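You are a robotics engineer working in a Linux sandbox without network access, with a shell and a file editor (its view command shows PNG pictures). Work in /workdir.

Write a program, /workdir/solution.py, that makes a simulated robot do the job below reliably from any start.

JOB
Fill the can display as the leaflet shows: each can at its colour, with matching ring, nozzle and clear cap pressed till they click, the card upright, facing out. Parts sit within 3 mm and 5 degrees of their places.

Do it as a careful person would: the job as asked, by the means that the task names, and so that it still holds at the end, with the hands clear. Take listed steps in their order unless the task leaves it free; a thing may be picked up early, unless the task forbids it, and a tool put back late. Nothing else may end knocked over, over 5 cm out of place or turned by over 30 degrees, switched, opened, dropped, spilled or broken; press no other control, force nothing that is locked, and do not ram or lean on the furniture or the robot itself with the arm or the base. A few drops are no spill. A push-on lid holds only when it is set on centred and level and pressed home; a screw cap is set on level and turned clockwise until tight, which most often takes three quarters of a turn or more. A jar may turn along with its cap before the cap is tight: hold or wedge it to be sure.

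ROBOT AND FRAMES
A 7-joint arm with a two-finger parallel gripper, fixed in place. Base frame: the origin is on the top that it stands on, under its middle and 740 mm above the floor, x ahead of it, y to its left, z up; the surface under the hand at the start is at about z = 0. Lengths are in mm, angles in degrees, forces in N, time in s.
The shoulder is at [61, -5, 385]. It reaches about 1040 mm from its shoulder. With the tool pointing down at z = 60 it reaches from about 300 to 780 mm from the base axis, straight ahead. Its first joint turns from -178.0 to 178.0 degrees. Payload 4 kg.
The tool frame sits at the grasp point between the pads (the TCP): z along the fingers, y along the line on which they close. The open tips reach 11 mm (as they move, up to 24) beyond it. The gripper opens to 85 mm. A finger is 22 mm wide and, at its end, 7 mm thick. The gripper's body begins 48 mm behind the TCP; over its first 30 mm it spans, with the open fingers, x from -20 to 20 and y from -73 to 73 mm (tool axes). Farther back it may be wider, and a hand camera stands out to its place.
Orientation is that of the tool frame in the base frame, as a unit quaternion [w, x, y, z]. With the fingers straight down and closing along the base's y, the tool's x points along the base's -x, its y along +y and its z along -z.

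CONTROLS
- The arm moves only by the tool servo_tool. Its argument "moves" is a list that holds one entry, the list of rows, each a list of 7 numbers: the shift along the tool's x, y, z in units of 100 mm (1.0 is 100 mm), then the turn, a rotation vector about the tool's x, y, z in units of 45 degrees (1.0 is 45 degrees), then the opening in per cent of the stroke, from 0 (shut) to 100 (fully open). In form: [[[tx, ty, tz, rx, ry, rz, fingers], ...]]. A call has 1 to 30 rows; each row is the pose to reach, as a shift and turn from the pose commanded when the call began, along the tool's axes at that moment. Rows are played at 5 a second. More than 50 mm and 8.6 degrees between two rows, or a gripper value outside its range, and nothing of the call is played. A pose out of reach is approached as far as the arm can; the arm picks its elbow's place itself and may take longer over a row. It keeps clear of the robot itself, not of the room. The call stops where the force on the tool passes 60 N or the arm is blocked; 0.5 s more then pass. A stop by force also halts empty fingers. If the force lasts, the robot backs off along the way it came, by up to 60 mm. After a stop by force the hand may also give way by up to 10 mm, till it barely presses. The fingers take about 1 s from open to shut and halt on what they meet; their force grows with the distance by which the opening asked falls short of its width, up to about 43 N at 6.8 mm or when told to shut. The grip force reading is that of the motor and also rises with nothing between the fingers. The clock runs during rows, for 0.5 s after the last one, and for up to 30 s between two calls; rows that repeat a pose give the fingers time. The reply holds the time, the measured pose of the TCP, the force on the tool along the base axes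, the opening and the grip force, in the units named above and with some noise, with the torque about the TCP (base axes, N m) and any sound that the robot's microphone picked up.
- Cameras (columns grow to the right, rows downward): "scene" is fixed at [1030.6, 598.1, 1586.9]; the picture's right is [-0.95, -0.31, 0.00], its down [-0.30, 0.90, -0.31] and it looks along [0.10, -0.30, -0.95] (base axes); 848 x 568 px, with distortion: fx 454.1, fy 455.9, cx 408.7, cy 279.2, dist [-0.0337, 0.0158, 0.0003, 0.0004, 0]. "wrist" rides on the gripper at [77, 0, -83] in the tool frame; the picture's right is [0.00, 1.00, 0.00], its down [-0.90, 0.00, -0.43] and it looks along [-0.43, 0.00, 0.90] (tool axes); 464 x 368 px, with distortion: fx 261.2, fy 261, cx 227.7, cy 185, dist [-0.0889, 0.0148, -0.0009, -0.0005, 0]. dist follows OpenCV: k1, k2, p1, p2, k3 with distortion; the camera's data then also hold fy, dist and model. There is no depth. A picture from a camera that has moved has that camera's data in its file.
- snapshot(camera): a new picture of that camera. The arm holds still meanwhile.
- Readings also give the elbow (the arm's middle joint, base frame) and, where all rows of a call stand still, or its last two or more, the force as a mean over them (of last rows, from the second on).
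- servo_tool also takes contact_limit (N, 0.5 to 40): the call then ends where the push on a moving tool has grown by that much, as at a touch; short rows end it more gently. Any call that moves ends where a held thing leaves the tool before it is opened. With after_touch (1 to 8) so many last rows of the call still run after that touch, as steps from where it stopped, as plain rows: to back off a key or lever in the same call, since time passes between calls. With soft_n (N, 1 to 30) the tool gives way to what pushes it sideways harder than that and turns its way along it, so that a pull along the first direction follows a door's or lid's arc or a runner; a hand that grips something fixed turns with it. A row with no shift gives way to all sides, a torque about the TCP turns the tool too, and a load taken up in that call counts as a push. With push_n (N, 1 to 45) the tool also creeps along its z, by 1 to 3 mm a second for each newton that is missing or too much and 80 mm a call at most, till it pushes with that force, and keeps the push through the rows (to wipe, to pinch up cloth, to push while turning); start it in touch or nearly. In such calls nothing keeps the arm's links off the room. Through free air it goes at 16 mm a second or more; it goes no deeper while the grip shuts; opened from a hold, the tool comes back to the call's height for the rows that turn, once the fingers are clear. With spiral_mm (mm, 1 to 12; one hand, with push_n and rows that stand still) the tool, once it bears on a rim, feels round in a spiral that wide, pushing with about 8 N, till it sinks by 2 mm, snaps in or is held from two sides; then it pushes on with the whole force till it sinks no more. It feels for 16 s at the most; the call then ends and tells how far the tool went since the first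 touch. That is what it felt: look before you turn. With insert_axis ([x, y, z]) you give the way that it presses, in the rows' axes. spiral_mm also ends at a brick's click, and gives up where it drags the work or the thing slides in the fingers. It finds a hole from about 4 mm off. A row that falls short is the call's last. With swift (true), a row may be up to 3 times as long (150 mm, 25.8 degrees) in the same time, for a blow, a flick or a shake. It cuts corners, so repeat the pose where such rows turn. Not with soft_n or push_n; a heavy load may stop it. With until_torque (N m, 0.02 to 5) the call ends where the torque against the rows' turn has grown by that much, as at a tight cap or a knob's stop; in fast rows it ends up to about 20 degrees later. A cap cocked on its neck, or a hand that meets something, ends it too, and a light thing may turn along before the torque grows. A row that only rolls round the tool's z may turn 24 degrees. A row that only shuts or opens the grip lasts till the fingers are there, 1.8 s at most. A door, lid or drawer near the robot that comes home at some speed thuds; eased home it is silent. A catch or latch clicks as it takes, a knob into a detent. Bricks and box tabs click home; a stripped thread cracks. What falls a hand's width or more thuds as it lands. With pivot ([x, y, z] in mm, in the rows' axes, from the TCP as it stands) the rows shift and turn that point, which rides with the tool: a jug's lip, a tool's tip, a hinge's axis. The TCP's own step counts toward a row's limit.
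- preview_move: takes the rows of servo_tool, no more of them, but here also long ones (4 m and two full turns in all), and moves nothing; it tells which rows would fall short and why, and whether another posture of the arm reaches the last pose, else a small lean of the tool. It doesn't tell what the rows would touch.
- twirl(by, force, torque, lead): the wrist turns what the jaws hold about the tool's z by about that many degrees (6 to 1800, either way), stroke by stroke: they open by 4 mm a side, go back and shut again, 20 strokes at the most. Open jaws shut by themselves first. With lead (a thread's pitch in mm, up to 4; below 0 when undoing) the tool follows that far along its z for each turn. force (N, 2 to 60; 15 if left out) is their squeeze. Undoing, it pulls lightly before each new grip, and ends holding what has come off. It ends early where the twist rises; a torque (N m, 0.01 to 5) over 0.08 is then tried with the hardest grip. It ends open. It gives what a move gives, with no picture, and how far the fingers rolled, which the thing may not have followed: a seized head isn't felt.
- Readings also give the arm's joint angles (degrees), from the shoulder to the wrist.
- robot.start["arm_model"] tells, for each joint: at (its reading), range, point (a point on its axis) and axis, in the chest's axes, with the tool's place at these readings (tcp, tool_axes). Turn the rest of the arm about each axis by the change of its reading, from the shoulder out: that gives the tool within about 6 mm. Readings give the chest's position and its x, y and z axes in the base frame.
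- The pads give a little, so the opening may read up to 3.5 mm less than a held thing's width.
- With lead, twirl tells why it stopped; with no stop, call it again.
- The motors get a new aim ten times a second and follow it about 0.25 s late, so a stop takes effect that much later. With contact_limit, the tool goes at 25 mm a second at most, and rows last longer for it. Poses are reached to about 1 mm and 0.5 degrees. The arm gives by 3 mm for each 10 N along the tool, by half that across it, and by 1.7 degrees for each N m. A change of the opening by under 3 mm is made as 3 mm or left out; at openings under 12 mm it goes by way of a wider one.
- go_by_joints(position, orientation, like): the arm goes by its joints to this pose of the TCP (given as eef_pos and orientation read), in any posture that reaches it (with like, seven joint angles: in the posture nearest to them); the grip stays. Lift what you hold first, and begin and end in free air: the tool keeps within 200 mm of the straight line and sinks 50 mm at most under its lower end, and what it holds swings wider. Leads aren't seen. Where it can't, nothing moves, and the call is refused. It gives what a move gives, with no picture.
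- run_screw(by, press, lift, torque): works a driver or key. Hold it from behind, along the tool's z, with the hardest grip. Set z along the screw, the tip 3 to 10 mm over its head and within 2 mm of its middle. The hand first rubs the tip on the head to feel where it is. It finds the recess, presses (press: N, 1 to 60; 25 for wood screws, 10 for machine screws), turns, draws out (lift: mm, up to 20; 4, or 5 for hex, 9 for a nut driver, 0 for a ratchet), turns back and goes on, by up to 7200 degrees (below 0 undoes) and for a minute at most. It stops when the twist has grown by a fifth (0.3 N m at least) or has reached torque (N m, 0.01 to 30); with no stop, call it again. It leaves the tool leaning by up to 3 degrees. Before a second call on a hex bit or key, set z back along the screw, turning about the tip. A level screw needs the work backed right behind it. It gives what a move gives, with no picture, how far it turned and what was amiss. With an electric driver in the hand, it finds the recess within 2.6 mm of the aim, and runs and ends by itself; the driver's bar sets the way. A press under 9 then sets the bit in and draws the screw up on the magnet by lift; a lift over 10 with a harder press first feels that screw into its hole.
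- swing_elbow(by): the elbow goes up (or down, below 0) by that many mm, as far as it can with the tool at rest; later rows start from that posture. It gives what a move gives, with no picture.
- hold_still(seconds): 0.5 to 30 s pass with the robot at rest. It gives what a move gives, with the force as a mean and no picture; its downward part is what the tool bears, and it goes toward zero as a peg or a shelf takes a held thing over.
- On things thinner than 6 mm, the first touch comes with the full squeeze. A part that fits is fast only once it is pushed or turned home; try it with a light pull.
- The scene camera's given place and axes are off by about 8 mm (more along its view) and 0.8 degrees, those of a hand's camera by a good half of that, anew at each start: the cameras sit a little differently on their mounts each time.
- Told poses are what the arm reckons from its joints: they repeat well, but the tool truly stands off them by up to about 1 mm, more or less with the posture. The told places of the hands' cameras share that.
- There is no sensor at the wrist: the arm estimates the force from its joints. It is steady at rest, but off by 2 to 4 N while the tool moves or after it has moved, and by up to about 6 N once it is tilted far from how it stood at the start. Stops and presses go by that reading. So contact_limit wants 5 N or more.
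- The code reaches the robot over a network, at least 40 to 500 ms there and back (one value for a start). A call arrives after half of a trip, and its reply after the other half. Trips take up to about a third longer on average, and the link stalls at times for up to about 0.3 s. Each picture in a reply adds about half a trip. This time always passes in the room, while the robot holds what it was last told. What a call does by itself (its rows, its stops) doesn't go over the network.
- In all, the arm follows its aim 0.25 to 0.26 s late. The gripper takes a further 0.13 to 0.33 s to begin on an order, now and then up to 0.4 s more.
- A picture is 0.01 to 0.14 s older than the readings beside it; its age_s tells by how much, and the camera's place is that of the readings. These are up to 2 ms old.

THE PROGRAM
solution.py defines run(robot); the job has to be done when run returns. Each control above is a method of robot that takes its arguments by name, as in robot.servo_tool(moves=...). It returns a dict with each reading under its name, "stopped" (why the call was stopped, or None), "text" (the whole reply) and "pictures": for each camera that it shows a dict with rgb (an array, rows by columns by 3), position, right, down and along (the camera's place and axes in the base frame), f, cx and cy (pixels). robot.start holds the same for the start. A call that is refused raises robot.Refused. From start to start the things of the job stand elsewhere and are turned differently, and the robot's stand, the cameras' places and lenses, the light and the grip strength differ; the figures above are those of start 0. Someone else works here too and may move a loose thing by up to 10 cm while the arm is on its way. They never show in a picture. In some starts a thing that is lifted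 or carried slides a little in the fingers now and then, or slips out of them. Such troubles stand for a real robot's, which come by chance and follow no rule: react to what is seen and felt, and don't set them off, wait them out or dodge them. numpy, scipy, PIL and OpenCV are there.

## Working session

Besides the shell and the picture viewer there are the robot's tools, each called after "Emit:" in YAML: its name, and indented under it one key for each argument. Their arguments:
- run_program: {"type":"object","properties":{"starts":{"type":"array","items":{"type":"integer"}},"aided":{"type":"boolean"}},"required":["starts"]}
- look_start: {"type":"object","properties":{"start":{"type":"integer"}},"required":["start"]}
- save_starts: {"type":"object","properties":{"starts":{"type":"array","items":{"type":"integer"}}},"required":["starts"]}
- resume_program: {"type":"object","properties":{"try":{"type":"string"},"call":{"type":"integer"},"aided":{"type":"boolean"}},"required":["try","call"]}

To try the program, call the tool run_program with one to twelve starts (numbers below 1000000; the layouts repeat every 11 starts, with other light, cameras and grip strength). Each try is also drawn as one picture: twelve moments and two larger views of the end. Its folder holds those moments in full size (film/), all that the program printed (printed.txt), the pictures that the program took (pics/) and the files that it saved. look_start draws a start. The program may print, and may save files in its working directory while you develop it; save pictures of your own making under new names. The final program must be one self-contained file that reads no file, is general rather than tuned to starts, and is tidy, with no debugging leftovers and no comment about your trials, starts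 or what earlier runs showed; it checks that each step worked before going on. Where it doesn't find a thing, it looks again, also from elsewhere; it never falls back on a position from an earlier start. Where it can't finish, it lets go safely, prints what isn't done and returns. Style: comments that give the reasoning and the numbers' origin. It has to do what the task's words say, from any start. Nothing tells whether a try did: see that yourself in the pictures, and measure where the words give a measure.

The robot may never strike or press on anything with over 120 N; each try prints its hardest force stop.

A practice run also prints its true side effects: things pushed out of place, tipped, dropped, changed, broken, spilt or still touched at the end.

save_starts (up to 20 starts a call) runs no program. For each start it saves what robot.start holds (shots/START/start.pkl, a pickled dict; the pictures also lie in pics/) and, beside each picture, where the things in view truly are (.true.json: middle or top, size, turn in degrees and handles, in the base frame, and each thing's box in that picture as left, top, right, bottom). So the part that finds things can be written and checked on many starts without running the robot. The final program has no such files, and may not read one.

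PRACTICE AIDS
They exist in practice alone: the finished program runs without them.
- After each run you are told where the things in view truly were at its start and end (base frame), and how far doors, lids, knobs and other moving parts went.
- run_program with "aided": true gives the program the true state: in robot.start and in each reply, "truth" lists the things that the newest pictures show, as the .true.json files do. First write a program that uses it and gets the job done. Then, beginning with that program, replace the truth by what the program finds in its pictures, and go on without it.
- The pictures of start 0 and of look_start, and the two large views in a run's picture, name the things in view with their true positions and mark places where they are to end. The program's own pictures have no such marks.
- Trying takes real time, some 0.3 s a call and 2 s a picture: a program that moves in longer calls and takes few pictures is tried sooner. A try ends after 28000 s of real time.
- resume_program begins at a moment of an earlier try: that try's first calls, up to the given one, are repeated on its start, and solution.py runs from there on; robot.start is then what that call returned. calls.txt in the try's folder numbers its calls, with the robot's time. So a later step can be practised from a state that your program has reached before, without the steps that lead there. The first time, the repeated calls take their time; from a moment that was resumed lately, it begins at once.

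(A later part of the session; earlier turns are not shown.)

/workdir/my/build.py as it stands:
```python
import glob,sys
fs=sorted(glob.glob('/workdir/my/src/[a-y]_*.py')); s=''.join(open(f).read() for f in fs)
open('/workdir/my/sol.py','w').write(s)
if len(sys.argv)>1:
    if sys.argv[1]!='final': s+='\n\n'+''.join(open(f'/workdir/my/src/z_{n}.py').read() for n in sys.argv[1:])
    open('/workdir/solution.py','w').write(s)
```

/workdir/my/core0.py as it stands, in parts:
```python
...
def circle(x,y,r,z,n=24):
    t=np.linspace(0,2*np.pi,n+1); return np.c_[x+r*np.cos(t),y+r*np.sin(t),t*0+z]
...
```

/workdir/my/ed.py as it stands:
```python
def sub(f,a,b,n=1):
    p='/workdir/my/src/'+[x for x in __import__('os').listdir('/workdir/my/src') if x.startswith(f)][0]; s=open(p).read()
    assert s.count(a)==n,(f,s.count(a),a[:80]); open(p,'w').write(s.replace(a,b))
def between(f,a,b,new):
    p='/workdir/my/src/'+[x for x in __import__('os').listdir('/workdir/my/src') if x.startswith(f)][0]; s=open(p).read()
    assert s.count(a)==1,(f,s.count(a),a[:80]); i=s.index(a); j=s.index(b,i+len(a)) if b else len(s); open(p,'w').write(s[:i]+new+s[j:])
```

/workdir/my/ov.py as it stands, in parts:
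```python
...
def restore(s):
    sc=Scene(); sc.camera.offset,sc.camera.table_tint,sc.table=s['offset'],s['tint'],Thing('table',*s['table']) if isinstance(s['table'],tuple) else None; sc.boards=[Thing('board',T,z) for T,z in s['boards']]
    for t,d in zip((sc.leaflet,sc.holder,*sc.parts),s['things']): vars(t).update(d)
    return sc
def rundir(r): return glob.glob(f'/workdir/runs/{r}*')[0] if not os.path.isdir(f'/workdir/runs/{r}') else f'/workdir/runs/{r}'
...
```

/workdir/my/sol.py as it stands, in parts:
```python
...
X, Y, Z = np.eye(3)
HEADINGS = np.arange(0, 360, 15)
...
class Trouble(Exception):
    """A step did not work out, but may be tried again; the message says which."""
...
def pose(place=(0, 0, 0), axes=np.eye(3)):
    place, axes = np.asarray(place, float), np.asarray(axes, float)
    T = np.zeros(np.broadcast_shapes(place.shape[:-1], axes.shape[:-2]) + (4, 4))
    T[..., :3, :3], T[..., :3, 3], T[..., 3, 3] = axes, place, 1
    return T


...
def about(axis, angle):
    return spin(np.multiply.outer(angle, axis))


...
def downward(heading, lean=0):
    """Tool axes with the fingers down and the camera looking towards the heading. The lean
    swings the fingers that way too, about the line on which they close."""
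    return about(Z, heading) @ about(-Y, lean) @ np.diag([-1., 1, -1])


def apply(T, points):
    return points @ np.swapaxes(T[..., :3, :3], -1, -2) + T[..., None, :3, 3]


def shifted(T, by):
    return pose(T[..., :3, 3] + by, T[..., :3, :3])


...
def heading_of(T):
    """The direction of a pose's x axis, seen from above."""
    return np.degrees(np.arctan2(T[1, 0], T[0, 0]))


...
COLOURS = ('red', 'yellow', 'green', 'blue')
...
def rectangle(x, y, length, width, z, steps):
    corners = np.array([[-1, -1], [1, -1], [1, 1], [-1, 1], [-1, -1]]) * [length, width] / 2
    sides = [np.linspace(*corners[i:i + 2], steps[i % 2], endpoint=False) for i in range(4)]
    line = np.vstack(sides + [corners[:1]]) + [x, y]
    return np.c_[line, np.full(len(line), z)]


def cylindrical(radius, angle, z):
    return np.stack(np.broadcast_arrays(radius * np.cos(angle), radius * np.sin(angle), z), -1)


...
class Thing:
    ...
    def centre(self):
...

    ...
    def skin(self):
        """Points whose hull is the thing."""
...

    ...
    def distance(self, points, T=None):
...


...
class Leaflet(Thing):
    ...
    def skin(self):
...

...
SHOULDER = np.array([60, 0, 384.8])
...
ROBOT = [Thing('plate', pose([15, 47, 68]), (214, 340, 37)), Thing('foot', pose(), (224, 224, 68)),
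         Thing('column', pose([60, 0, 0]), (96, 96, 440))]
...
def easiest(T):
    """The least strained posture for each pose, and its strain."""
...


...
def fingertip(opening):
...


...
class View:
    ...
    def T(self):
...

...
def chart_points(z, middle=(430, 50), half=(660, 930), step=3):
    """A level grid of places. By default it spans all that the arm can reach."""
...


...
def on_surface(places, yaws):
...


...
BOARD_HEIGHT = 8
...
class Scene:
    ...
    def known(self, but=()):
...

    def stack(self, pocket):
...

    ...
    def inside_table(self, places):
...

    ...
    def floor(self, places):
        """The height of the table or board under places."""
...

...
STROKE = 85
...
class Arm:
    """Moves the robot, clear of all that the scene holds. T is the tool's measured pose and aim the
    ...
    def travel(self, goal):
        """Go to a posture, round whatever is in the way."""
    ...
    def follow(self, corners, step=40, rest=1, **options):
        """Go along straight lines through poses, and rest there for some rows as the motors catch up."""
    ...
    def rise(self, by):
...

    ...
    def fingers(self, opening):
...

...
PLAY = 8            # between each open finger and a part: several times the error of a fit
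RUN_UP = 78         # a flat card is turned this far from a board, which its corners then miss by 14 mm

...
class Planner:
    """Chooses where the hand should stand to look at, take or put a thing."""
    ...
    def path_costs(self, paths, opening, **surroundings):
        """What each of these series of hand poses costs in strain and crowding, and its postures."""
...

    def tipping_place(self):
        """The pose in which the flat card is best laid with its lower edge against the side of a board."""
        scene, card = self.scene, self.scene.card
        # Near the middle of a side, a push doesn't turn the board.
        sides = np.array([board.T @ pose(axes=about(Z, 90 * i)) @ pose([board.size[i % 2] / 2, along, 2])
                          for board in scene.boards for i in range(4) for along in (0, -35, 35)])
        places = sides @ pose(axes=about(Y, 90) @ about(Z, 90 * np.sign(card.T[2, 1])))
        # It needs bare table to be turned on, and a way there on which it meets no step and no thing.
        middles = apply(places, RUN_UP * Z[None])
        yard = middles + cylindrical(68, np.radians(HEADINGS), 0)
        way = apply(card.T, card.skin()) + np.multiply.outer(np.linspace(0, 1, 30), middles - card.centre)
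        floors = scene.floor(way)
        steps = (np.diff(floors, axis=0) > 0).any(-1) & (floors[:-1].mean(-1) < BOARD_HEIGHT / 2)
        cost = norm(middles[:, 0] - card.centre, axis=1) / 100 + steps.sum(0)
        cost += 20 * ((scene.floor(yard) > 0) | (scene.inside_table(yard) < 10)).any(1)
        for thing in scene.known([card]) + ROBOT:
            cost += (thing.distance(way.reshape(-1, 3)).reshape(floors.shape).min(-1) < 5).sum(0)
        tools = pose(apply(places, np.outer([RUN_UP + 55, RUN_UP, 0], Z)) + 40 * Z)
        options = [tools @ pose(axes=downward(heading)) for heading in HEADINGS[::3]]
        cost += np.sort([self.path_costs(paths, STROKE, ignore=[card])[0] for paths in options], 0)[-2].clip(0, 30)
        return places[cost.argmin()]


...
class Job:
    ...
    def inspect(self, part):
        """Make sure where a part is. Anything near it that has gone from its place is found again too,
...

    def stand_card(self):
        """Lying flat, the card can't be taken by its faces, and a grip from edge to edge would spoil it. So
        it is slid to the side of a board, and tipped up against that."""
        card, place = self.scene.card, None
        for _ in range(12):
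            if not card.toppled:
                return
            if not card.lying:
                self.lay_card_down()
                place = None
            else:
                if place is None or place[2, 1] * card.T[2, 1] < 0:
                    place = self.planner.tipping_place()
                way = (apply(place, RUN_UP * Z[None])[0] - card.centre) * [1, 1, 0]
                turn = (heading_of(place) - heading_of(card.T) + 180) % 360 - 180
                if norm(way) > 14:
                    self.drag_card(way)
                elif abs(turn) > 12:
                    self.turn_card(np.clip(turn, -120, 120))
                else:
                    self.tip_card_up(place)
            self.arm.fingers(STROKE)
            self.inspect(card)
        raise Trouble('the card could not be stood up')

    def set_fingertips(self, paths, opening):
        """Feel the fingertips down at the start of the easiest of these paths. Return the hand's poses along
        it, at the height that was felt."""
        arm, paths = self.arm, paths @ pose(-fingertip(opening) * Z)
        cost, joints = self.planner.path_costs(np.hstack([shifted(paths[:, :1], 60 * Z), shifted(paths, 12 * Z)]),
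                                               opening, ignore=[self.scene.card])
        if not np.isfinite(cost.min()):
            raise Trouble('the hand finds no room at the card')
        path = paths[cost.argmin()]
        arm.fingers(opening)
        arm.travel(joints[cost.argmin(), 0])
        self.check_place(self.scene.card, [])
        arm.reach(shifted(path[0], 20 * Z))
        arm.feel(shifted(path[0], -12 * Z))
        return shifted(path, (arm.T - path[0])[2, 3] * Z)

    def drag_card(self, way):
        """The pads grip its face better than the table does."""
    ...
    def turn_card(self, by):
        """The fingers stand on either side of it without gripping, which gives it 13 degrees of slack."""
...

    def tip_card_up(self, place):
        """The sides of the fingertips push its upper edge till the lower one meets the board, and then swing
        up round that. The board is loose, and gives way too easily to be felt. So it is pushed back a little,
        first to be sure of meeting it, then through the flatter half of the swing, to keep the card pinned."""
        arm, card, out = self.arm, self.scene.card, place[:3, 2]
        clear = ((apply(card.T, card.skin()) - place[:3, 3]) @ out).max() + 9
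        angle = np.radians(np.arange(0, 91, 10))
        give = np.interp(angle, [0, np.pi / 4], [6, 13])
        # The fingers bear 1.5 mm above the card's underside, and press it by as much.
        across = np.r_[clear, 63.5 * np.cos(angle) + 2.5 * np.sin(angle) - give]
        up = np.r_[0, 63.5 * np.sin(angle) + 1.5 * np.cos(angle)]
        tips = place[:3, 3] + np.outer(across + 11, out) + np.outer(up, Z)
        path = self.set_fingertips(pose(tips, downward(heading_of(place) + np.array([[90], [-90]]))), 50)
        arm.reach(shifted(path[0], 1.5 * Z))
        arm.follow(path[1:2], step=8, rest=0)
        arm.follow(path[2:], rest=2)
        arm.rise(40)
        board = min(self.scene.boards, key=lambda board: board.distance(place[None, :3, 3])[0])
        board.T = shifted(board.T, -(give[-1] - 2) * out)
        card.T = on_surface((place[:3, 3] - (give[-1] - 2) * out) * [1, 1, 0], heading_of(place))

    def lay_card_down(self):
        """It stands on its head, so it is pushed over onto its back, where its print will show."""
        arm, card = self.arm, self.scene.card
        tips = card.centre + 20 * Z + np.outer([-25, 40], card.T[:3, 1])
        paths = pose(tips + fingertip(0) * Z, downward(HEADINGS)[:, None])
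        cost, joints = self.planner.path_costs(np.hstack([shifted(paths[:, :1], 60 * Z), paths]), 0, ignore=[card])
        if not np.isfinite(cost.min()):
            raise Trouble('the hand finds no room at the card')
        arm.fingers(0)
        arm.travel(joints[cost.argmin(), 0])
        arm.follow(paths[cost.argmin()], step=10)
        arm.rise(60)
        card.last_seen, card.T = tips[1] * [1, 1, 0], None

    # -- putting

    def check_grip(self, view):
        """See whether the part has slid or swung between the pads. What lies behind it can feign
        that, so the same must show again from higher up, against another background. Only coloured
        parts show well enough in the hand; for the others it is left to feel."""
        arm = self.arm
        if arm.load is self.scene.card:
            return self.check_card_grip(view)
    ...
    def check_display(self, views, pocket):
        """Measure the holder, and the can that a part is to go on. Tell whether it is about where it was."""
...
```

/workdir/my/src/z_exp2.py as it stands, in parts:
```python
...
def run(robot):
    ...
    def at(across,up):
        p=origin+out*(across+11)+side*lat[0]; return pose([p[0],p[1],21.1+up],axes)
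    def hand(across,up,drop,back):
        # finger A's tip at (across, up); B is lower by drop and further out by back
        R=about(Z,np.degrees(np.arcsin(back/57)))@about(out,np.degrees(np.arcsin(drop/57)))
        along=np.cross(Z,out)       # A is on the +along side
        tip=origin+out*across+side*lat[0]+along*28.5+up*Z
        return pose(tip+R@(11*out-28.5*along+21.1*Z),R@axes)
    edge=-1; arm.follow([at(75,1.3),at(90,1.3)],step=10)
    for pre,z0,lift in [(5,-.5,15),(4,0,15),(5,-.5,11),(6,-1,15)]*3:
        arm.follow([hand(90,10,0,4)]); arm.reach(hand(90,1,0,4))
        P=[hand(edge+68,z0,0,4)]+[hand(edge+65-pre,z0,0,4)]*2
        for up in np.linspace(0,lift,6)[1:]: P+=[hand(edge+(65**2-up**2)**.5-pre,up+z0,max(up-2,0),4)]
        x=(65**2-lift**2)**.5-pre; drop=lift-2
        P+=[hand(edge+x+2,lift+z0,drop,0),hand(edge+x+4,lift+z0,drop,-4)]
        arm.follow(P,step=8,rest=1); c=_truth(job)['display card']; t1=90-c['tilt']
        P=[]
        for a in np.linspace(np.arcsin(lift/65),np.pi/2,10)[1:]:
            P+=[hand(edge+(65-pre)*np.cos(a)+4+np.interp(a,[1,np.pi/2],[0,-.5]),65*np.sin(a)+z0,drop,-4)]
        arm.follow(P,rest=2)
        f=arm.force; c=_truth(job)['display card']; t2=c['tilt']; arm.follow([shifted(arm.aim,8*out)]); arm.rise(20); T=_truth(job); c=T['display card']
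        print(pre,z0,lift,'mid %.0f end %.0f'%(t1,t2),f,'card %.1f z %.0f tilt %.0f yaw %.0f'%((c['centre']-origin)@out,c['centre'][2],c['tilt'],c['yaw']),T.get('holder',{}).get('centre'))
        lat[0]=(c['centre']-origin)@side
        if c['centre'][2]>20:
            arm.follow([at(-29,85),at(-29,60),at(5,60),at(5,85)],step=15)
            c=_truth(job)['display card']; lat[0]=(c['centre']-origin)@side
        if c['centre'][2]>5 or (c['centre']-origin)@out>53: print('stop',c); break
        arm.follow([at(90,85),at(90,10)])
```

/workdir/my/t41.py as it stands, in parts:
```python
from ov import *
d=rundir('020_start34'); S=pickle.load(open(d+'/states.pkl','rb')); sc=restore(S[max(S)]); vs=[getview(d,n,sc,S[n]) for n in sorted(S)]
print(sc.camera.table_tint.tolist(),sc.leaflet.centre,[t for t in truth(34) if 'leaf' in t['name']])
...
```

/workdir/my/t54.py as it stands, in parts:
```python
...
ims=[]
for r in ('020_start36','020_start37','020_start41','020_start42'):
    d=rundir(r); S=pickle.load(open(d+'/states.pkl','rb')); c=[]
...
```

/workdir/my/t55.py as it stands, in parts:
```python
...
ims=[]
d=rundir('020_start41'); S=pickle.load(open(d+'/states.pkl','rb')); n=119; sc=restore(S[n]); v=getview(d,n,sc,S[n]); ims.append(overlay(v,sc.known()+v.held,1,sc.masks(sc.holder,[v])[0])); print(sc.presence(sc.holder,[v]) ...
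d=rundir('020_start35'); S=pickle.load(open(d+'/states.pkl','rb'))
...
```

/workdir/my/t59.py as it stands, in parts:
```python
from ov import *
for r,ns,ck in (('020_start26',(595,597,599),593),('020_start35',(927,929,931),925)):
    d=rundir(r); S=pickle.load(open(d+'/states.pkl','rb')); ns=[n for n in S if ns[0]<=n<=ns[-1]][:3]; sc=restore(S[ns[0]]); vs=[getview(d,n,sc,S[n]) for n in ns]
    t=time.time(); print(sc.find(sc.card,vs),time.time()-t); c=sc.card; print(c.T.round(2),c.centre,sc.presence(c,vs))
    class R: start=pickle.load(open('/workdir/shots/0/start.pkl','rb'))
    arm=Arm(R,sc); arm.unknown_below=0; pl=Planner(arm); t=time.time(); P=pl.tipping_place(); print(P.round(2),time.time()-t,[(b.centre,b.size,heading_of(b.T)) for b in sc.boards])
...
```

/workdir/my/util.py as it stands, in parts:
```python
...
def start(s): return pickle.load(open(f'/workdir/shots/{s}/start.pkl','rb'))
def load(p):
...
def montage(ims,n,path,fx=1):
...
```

Emit:
resume_program:
  try: "026_start26"
  call: 645
  aided: true

```text
start 26: the program ran to its end; ended at 1281 s after 102 calls; force stops 0; side effects: none; picture: runs/031_start26/film.png
truly, at the start (base frame, mm): can display holder middle [557.0, 90.0, 15.0], turned 141.0 degrees; red pocket can middle [763.0, -201.0, 71.0], turned 144.0 degrees; yellow pocket can middle [820.0, -102.0, 71.0], turned -136.0 degrees; green pocket can middle [684.0, -85.0, 71.0], turned 131.0 degrees; blue pocket can middle [761.0, -42.0, 71.0], turned -136.0 degrees; display card middle [851.0, -13.0, 41.0], turned 134.0 degrees; red colour ring middle [456.0, 266.0, 14.0], turned -95.0 degrees; spray nozzle middle [380.0, 405.0, 16.0], turned -117.0 degrees; clear overcap middle [323.0, 421.0, 28.0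], turned -65.0 degrees; yellow colour ring middle [337.0, 193.0, 14.0], turned 135.0 degrees; spray nozzle middle [365.0, 342.0, 16.0], turned 5.0 degrees; clear overcap middle [351.0, 504.0, 20.0], turned -123.0 degrees; green colour ring middle [525.0, 340.0, 14.0], turned 41.0 degrees; spray nozzle middle [352.0, 280.0, 16.0], turned -172.0 degrees; clear overcap middle [204.0, 358.0, 20.0], turned 63.0 degrees; blue colour ring middle [390.0, 237.0, 14.0], turned -129.0 degrees
truly, at the end (base frame, mm): can display holder middle [557.0, 90.0, 15.0], turned 141.0 degrees; red pocket can middle [630.0, 8.0, 71.0], turned 166.0 degrees; yellow pocket can middle [574.0, 54.0, 71.0], turned -134.0 degrees; green pocket can middle [518.0, 99.0, 71.0], turned 156.0 degrees; blue pocket can middle [461.0, 144.0, 71.0], turned -120.0 degrees; display card middle [594.0, 164.0, 17.0], turned -39.0 degrees; clear overcap middle [574.0, 54.0, 128.0], turned -115.0 degrees; yellow colour ring middle [574.0, 54.0, 118.0], turned 110.0 degrees; spray nozzle middle [518.0, 99.0, 134.0], turned -36.0 degrees; clear overcap middle [518.0, 99.0, 128.0], turned -180.0 degrees; green colour ring middle [518.0, 99.0, 118.0], turned 9.0 degrees; spray nozzle middle [574.0, 54.0, 134.0], turned 150.0 degrees; clear overcap middle [461.0, 144.0, 128.0], turned -11.0 degrees; blue colour ring middle [461.0, 144.0, 118.0], turned -111.0 degrees; cap board middle [368.0, 325.0, 4.0], turned 135.0 degrees; can board middle [787.0, -76.0, 10.0], turned 134.0 degrees
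5 -0.5 15 mid 15 end 90 [ 0.1 -1.1 -0.3] card 41.9 z 2 tilt 90 yaw -39 [557.0, 90.0, 15.0]
4 0 15 mid -15 end 90 [ 0.  -1.3 -0.3] card 35.6 z 2 tilt 90 yaw -39 [557.0, 90.0, 15.0]
5 -0.5 11 mid 11 end 10 [-0.1 -0.5 -0.1] card 0.8 z 32 tilt 10 yaw -39 [557.0, 90.0, 15.0]
6 -1 15 mid 14 end 12 [ 0.2 -0.4  0.3] card 0.2 z 32 tilt 12 yaw -39 [557.0, 90.0, 15.0]
5 -0.5 15 mid -14 end 168 [-0.5  0.1 -0.6] card 0.5 z 32 tilt 168 yaw -39 [557.0, 90.0, 15.0]
4 0 15 mid -15 end 90 [-0.2 -0.3 -0.3] card 33.3 z 2 tilt 90 yaw -39 [557.0, 90.0, 15.0]
5 -0.5 11 mid 11 end 9 [-0.3 -0.1  0. ] card 0.7 z 32 tilt 9 yaw -39 [557.0, 90.0, 15.0]
6 -1 15 mid 14 end 10 [-0.1 -0.9 -1.4] card 0.0 z 32 tilt 10 yaw -39 [557.0, 90.0, 15.0]
5 -0.5 15 mid 14 end 11 [-0.3  0.1 -0.6] card 0.0 z 32 tilt 11 yaw -39 [557.0, 90.0, 15.0]
stop {'name': 'display card', 'centre': [594.0, 164.0, 17.0], 'size': [110.0, 4.0, 65.0], 'yaw': -39.0, 'tilt': 61, 'foot_top_z': [0.0, 34.0]}
```

```bash
cd /workdir/my; sed -i 's/in \[(5,-.5,15),(4,0,15),(5,-.5,11),(6,-1,15)\]\*3/in [(7,-1,15),(6,-1,15),(6,-1,18)]*4/; s/np.pi\/2,10)\[1:\]/np.pi\/2,18)[1:]/; s/at(5,60),at(5,85)\],step=15/at(15,60),at(15,85)],step=10/; s/^    edge=-1;/    edge=-1; E0=None;/' src/z_exp2.py
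python - <<'EOF'
s=open('/workdir/my/src/z_exp2.py').read()
s=s.replace("        lat[0]=(c['centre']-origin)@side\n        if c['centre'][2]>20","        lat[0]=(c['centre']-origin)@side; edge=(T['holder']['centre']-origin)@out+52.7\n        if c['centre'][2]>20")
open('/workdir/my/src/z_exp2.py','w').write(s)
EOF
python build.py debug exp2
```

```text
(no output)
```

Emit:
resume_program:
  try: "026_start26"
  call: 645
  aided: true

```text
start 26: the program ran to its end; ended at 1256 s after 70 calls; force stops 0; side effects: none; picture: runs/032_start26/film.png
truly, at the start (base frame, mm): can display holder middle [557.0, 90.0, 15.0], turned 141.0 degrees; red pocket can middle [763.0, -201.0, 71.0], turned 144.0 degrees; yellow pocket can middle [820.0, -102.0, 71.0], turned -136.0 degrees; green pocket can middle [684.0, -85.0, 71.0], turned 131.0 degrees; blue pocket can middle [761.0, -42.0, 71.0], turned -136.0 degrees; display card middle [851.0, -13.0, 41.0], turned 134.0 degrees; red colour ring middle [456.0, 266.0, 14.0], turned -95.0 degrees; spray nozzle middle [380.0, 405.0, 16.0], turned -117.0 degrees; clear overcap middle [323.0, 421.0, 28.0], turned -65.0 degrees; yellow colour ring middle [337.0, 193.0, 14.0], turned 135.0 degrees; spray nozzle middle [365.0, 342.0, 16.0], turned 5.0 degrees; clear overcap middle [351.0, 504.0, 20.0], turned -123.0 degrees; green colour ring middle [525.0, 340.0, 14.0], turned 41.0 degrees; spray nozzle middle [352.0, 280.0, 16.0], turned -172.0 degrees; clear overcap middle [204.0, 358.0, 20.0], turned 63.0 degrees; blue colour ring middle [390.0, 237.0, 14.0], turned -129.0 degrees
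truly, at the end (base frame, mm): can display holder middle [556.0, 90.0, 15.0], turned 141.0 degrees; red pocket can middle [630.0, 8.0, 71.0], turned 166.0 degrees; yellow pocket can middle [574.0, 53.0, 71.0], turned -134.0 degrees; green pocket can middle [518.0, 98.0, 71.0], turned 156.0 degrees; blue pocket can middle [461.0, 143.0, 71.0], turned -120.0 degrees; display card middle [595.0, 163.0, 17.0], turned -39.0 degrees; clear overcap middle [574.0, 53.0, 128.0], turned -115.0 degrees; yellow colour ring middle [574.0, 53.0, 118.0], turned 110.0 degrees; spray nozzle middle [518.0, 98.0, 134.0], turned -36.0 degrees; clear overcap middle [518.0, 98.0, 128.0], turned -180.0 degrees; green colour ring middle [518.0, 98.0, 118.0], turned 9.0 degrees; spray nozzle middle [574.0, 53.0, 134.0], turned 150.0 degrees; clear overcap middle [461.0, 143.0, 128.0], turned -11.0 degrees; blue colour ring middle [461.0, 143.0, 118.0], turned -111.0 degrees; cap board middle [368.0, 325.0, 4.0], turned 135.0 degrees; can board middle [787.0, -76.0, 10.0], turned 134.0 degrees
7 -1 15 mid 15 end 12 [-0.2 -1.2 -0.8] card 0.0 z 32 tilt 12 yaw -39 [557.0, 90.0, 15.0]
6 -1 15 mid 14 end 13 [ 0.  -0.1  0.6] card 0.0 z 32 tilt 13 yaw -39 [557.0, 90.0, 15.0]
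6 -1 18 mid -18 end 90 [-0.5 -1.6 -0.7] card 38.5 z 2 tilt 90 yaw -39 [557.0, 90.0, 15.0]
7 -1 15 mid 15 end 9 [-1.   0.  -0.2] card 0.0 z 32 tilt 9 yaw -39 [557.0, 90.0, 15.0]
6 -1 15 mid 14 end 11 [ 0.4  0.6 -0.4] card 0.0 z 32 tilt 11 yaw -39 [557.0, 90.0, 15.0]
6 -1 18 mid 17 end 12 [-0.2 -0.7 -0.5] card -0.6 z 32 tilt 12 yaw -39 [556.0, 90.0, 15.0]
stop {'name': 'display card', 'centre': [595.0, 163.0, 17.0], 'size': [110.0, 4.0, 65.0], 'yaw': -39.0, 'tilt': 61, 'foot_top_z': [0.0, 34.0]}
```

```bash
cd /workdir/my; cat > e22.py <<'EOF'
from ed import *
between('h_',"    def stand_card(self):","    def set_fingertips",'''    def stand_card(self):
        """Lying flat, the card can't be taken by its faces, and a grip from edge to edge would spoil it. So
        it is slid to a side of the holder, which the cans make heavy enough, and tipped up against that."""
        card = self.scene.card
        for _ in range(15):
            if not card.toppled:
                return
            if not card.lying:
                self.lay_card_down()
            else:
                place, way = self.planner.tipping_place()
                along, _, across = apply(inv(place), card.centre[None])[0]
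                turn = (heading_of(place) - heading_of(card.T) + 180) % 360 - 180
                if abs(turn) < 12 and abs(along) < 14 and 0 < across < RUN_UP + 14:
                    self.tip_card_up(place @ pose(along * X))
                elif norm(way) > 14:
                    self.drag_card(way)
                else:
                    self.turn_card(np.clip(turn, -120, 120))
            self.arm.fingers(STROKE)
            self.check_display(self.inspect(card), None)
        raise Trouble('the card could not be stood up')

''')
between('h_',"    def tip_card_up(self, place):","    # -- putting",'''    def tip_card_up(self, place):
        """The sides of the fingertips push its lower edge against the holder, and swing its upper edge round
        that, on a circle that is tight enough to pin it with 6 N. On a 4 mm edge that would not hold for long.
        So one finger leads and lifts the edge, while the other stays down and then takes over with its flank."""
        arm, card, out = self.arm, self.scene.card, place[:3, 2]
        angle = np.radians(np.r_[0, 0, 0, 0:14:2.7, 13.5, 13.5, 18:91:4.5])
        across, up = 58.5 * np.cos(angle) + 2.5 * np.sin(angle), 65 * np.sin(angle) - 1
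        across[:2], up[0] = [((apply(card.T, card.skin()) - place[:3, 3]) @ out).max() + 9, 68], 0
        lead, drop = np.interp(np.arange(len(angle)), [8, 10], [4, -4]), np.clip(up - 1, 0, 13)
        # The fingertips are 22 mm wide and 57 mm apart, so a degree's turn parts them by a millimetre.
        tips = place[:3, 3] + np.outer(across + 2 + 11, out) + np.outer(up - drop / 2, Z)
        axes = about(Z, lead) @ about(out, drop) @ downward(heading_of(place) + np.array([[90], [-90]]))
        arm.follow(self.set_fingertips(pose(tips, axes), 50)[1:], step=8, rest=2)
        arm.follow([shifted(arm.aim, 10 * out), shifted(arm.aim, 10 * out + 40 * Z)])
        card.T = on_surface((place[:3, 3] + 2 * out) * [1, 1, 0], heading_of(place))

    def lay_card_down(self):
        """It stands on its head, so it is pushed over, away from the holder."""
        arm, card = self.arm, self.scene.card
        away = card.T[:3, 1] * np.sign(card.T[:3, 1] @ (card.centre - self.scene.holder.centre))
        tips = card.centre + (26 + fingertip(0)) * Z + np.outer([-22, 20], away)
        paths = pose(tips, downward(HEADINGS)[:, None])
        cost, joints = self.planner.path_costs(np.hstack([shifted(paths[:, :1], 60 * Z), paths]), 0, ignore=[card])
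        if not np.isfinite(cost.min()):
            raise Trouble('the hand finds no room at the card')
        arm.fingers(0)
        arm.travel(joints[cost.argmin(), 0])
        arm.follow(paths[cost.argmin()], step=10)
        arm.rise(60)
        card.last_seen, card.T = (card.centre + 40 * away) * [1, 1, 0], None

''')
between('g_',"    def tipping_place(self):",None,'''    def slide_costs(self, starts, ends):
        """What it costs to slide the flat card's middle along these lines: 1 for each 100 mm, and more
        for meeting a thing or a board's side, or for leaving the table."""
        scene, card = self.scene, self.scene.card
        rim = apply(card.T, rectangle(0, 32.5, 110, 65, 0, (4, 2))[:, [0, 2, 1]]) - card.centre
        way = (np.linspace(starts, ends, 20)[..., None, :] + rim) * [1, 1, 0]
        floors = scene.floor(way)
        blocked = (np.diff(floors, axis=0, prepend=floors[:1]) > 0).any(-1) & (floors.mean(-1) < BOARD_HEIGHT / 2)
        gaps = [thing.distance(way + 4 * Z) for thing in scene.known(scene.parts) + ROBOT] + [scene.inside_table(way)]
        blocked = blocked + 3 * (np.min(gaps, 0).min(-1) < 4)
        return norm((ends - starts)[..., :2], axis=-1) / 100 * (1 + blocked[1:].mean(0) * 5)

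    def tipping_place(self):
        """The pose in which the flat card is best laid with its lower edge against the holder, and the
        next straight leg of its way to where it can be turned into line with that."""
        scene, card, holder = self.scene, self.scene.card, self.scene.holder
        sides = np.array([pose(axes=about(Z, 90 * i)) @ pose([holder.size[i % 2] / 2, along, 2])
                          for i in range(4) for along in ((0, -45, 45, -90, 90) if i % 2 else (0,))])
        places = holder.T @ sides @ pose(axes=about(Y, 90) @ about(Z, 90 * np.sign(card.T[2, 1])))
        # It needs bare table to be turned on. Off the holder's middle, a push would turn the holder.
        middles = apply(places, RUN_UP * Z[None])
        yard = middles + cylindrical(66, np.radians(HEADINGS), 0)
        taken = (scene.floor(yard) > 0) | (scene.inside_table(yard) < 5) | (scene.leaflet.distance(yard) < 5)
        cost = 3 * taken.sum(1) + abs(sides[:, :2, 3]).min(1) / 200
        tips = apply(places, np.outer([RUN_UP + 55, RUN_UP, 15], Z)) + np.outer([35, 35, 78], Z)
        headings = [[[heading_of(place) + side]] for place in places for side in (90, -90)]
        paths = pose(tips.repeat(2, 0), downward(np.reshape(headings, (-1, 1))))
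        cost += self.path_costs(paths, 50, ignore=[card])[0].reshape(-1, 2).min(1)
        # One corner on the way will do to get round the holder or a board.
        corners = np.vstack([card.centre, chart_points(0, card.centre[:2], (400, 400), 50).reshape(-1, 3)])
        corners = corners[np.r_[True, np.isfinite(easiest(pose(corners[1:] + 30 * Z, downward(0)))[1])]]
        legs = self.slide_costs(*np.broadcast_arrays(card.centre, corners)) + np.arange(len(corners)).clip(0, 1)
        cost = cost[:, None] + legs + self.slide_costs(*np.broadcast_arrays(corners, middles))
        best, corner = np.unravel_index(cost.argmin(), cost.shape)
        return places[best], ((corners[corner] if corner else middles[best, 0]) - card.centre) * [1, 1, 0]
''')
sub('g_',"this far from a board, which","this far from the holder, which")
EOF
python e22.py; python build.py; cat > t61.py <<'EOF'
from ov import *
import sys
class R: start=pickle.load(open('/workdir/shots/0/start.pkl','rb'))
rng=np.random.default_rng(1); ims=[]
for r in ('020_start33','020_start34','020_start35','020_start36','020_start37','020_start38','020_start39','020_start40','020_start41','020_start42','020_start43'):
    d=rundir(r); cks=sorted(glob.glob(d+'/ck_*.pkl'),key=lambda f:int(f.split('_')[-1][:-4]))
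    if not cks: d=rundir('019_start23'); cks=sorted(glob.glob(d+'/ck_*.pkl'))
    if not cks: print(r,'none'); continue
    sc=restore(pickle.load(open(cks[0],'rb'))); c=sc.card; c0=c.centre
    for p,pk in zip(sc.parts[:16],COLOURS*4): p.pocket=pk; p.T=sc.holder.T@p.seat; p.seated=True
    arm=Arm(R,sc); arm.unknown_below=0; pl=Planner(arm)
    im=np.full((480,340,3),255,np.uint8); P=lambda p:np.int32(np.stack([(p[...,0]+200)/3.6,(900-p[...,1])/3.6],-1))
    for t in [sc.table,*sc.boards,sc.holder,sc.leaflet,*ROBOT]: cv2.polylines(im,[cv2.convexHull(P(apply(t.T,t.skin())))],True,(0,0,0) if t is not sc.holder else (200,0,0),1)
    cv2.circle(im,P(apply(sc.holder.T,np.array([[0,-52,0]]))[0]),3,(200,0,0),-1); cv2.circle(im,P(c0),4,(0,150,0),-1)
    n=0
    while n<7:
        p=c0+(sc.holder.centre-c0)*rng.uniform(0,1.5)+rng.normal(size=3)*100; p[2]=0
        if sc.inside_table(p)<70 or min(t.distance(p[None]+4*Z)[0] for t in sc.known([c])+ROBOT)<66 or norm(p-SHOULDER*X)>800: continue
        n+=1; c.T=on_surface(p+(sc.floor(p[None])[0]+2)*Z,rng.uniform(0,360))@pose(32.5*Y,about(X,90))
        t=time.time(); pts=[c.centre]
        for k in range(4):
            place,way=pl.tipping_place()
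            if norm(way)<14: break
            c.T=shifted(c.T,way); pts.append(c.centre)
        cv2.polylines(im,[P(np.array(pts))],False,(0,0,255),1); cv2.circle(im,P(pts[0]),2,(0,0,255),-1); cv2.circle(im,P(pts[-1]),18,(255,0,255),1)
    print(r,len(pts),time.time()-t); cv2.putText(im,r[-2:],(5,20),0,.7,(0,0,0),2); ims.append(im)
montage(ims,5,'a.png')
EOF
python t61.py
```

```text
020_start33 2 0.3548886775970459
020_start34 none
020_start35 2 0.3075528144836426
020_start36 2 0.28829026222229004
020_start37 2 0.25305724143981934
020_start38 2 0.28840088844299316
020_start39 2 0.35227441787719727
020_start40 2 0.2927074432373047
020_start41 2 0.26865196228027344
020_start42 2 0.3034517765045166
020_start43 2 0.2987935543060303
```

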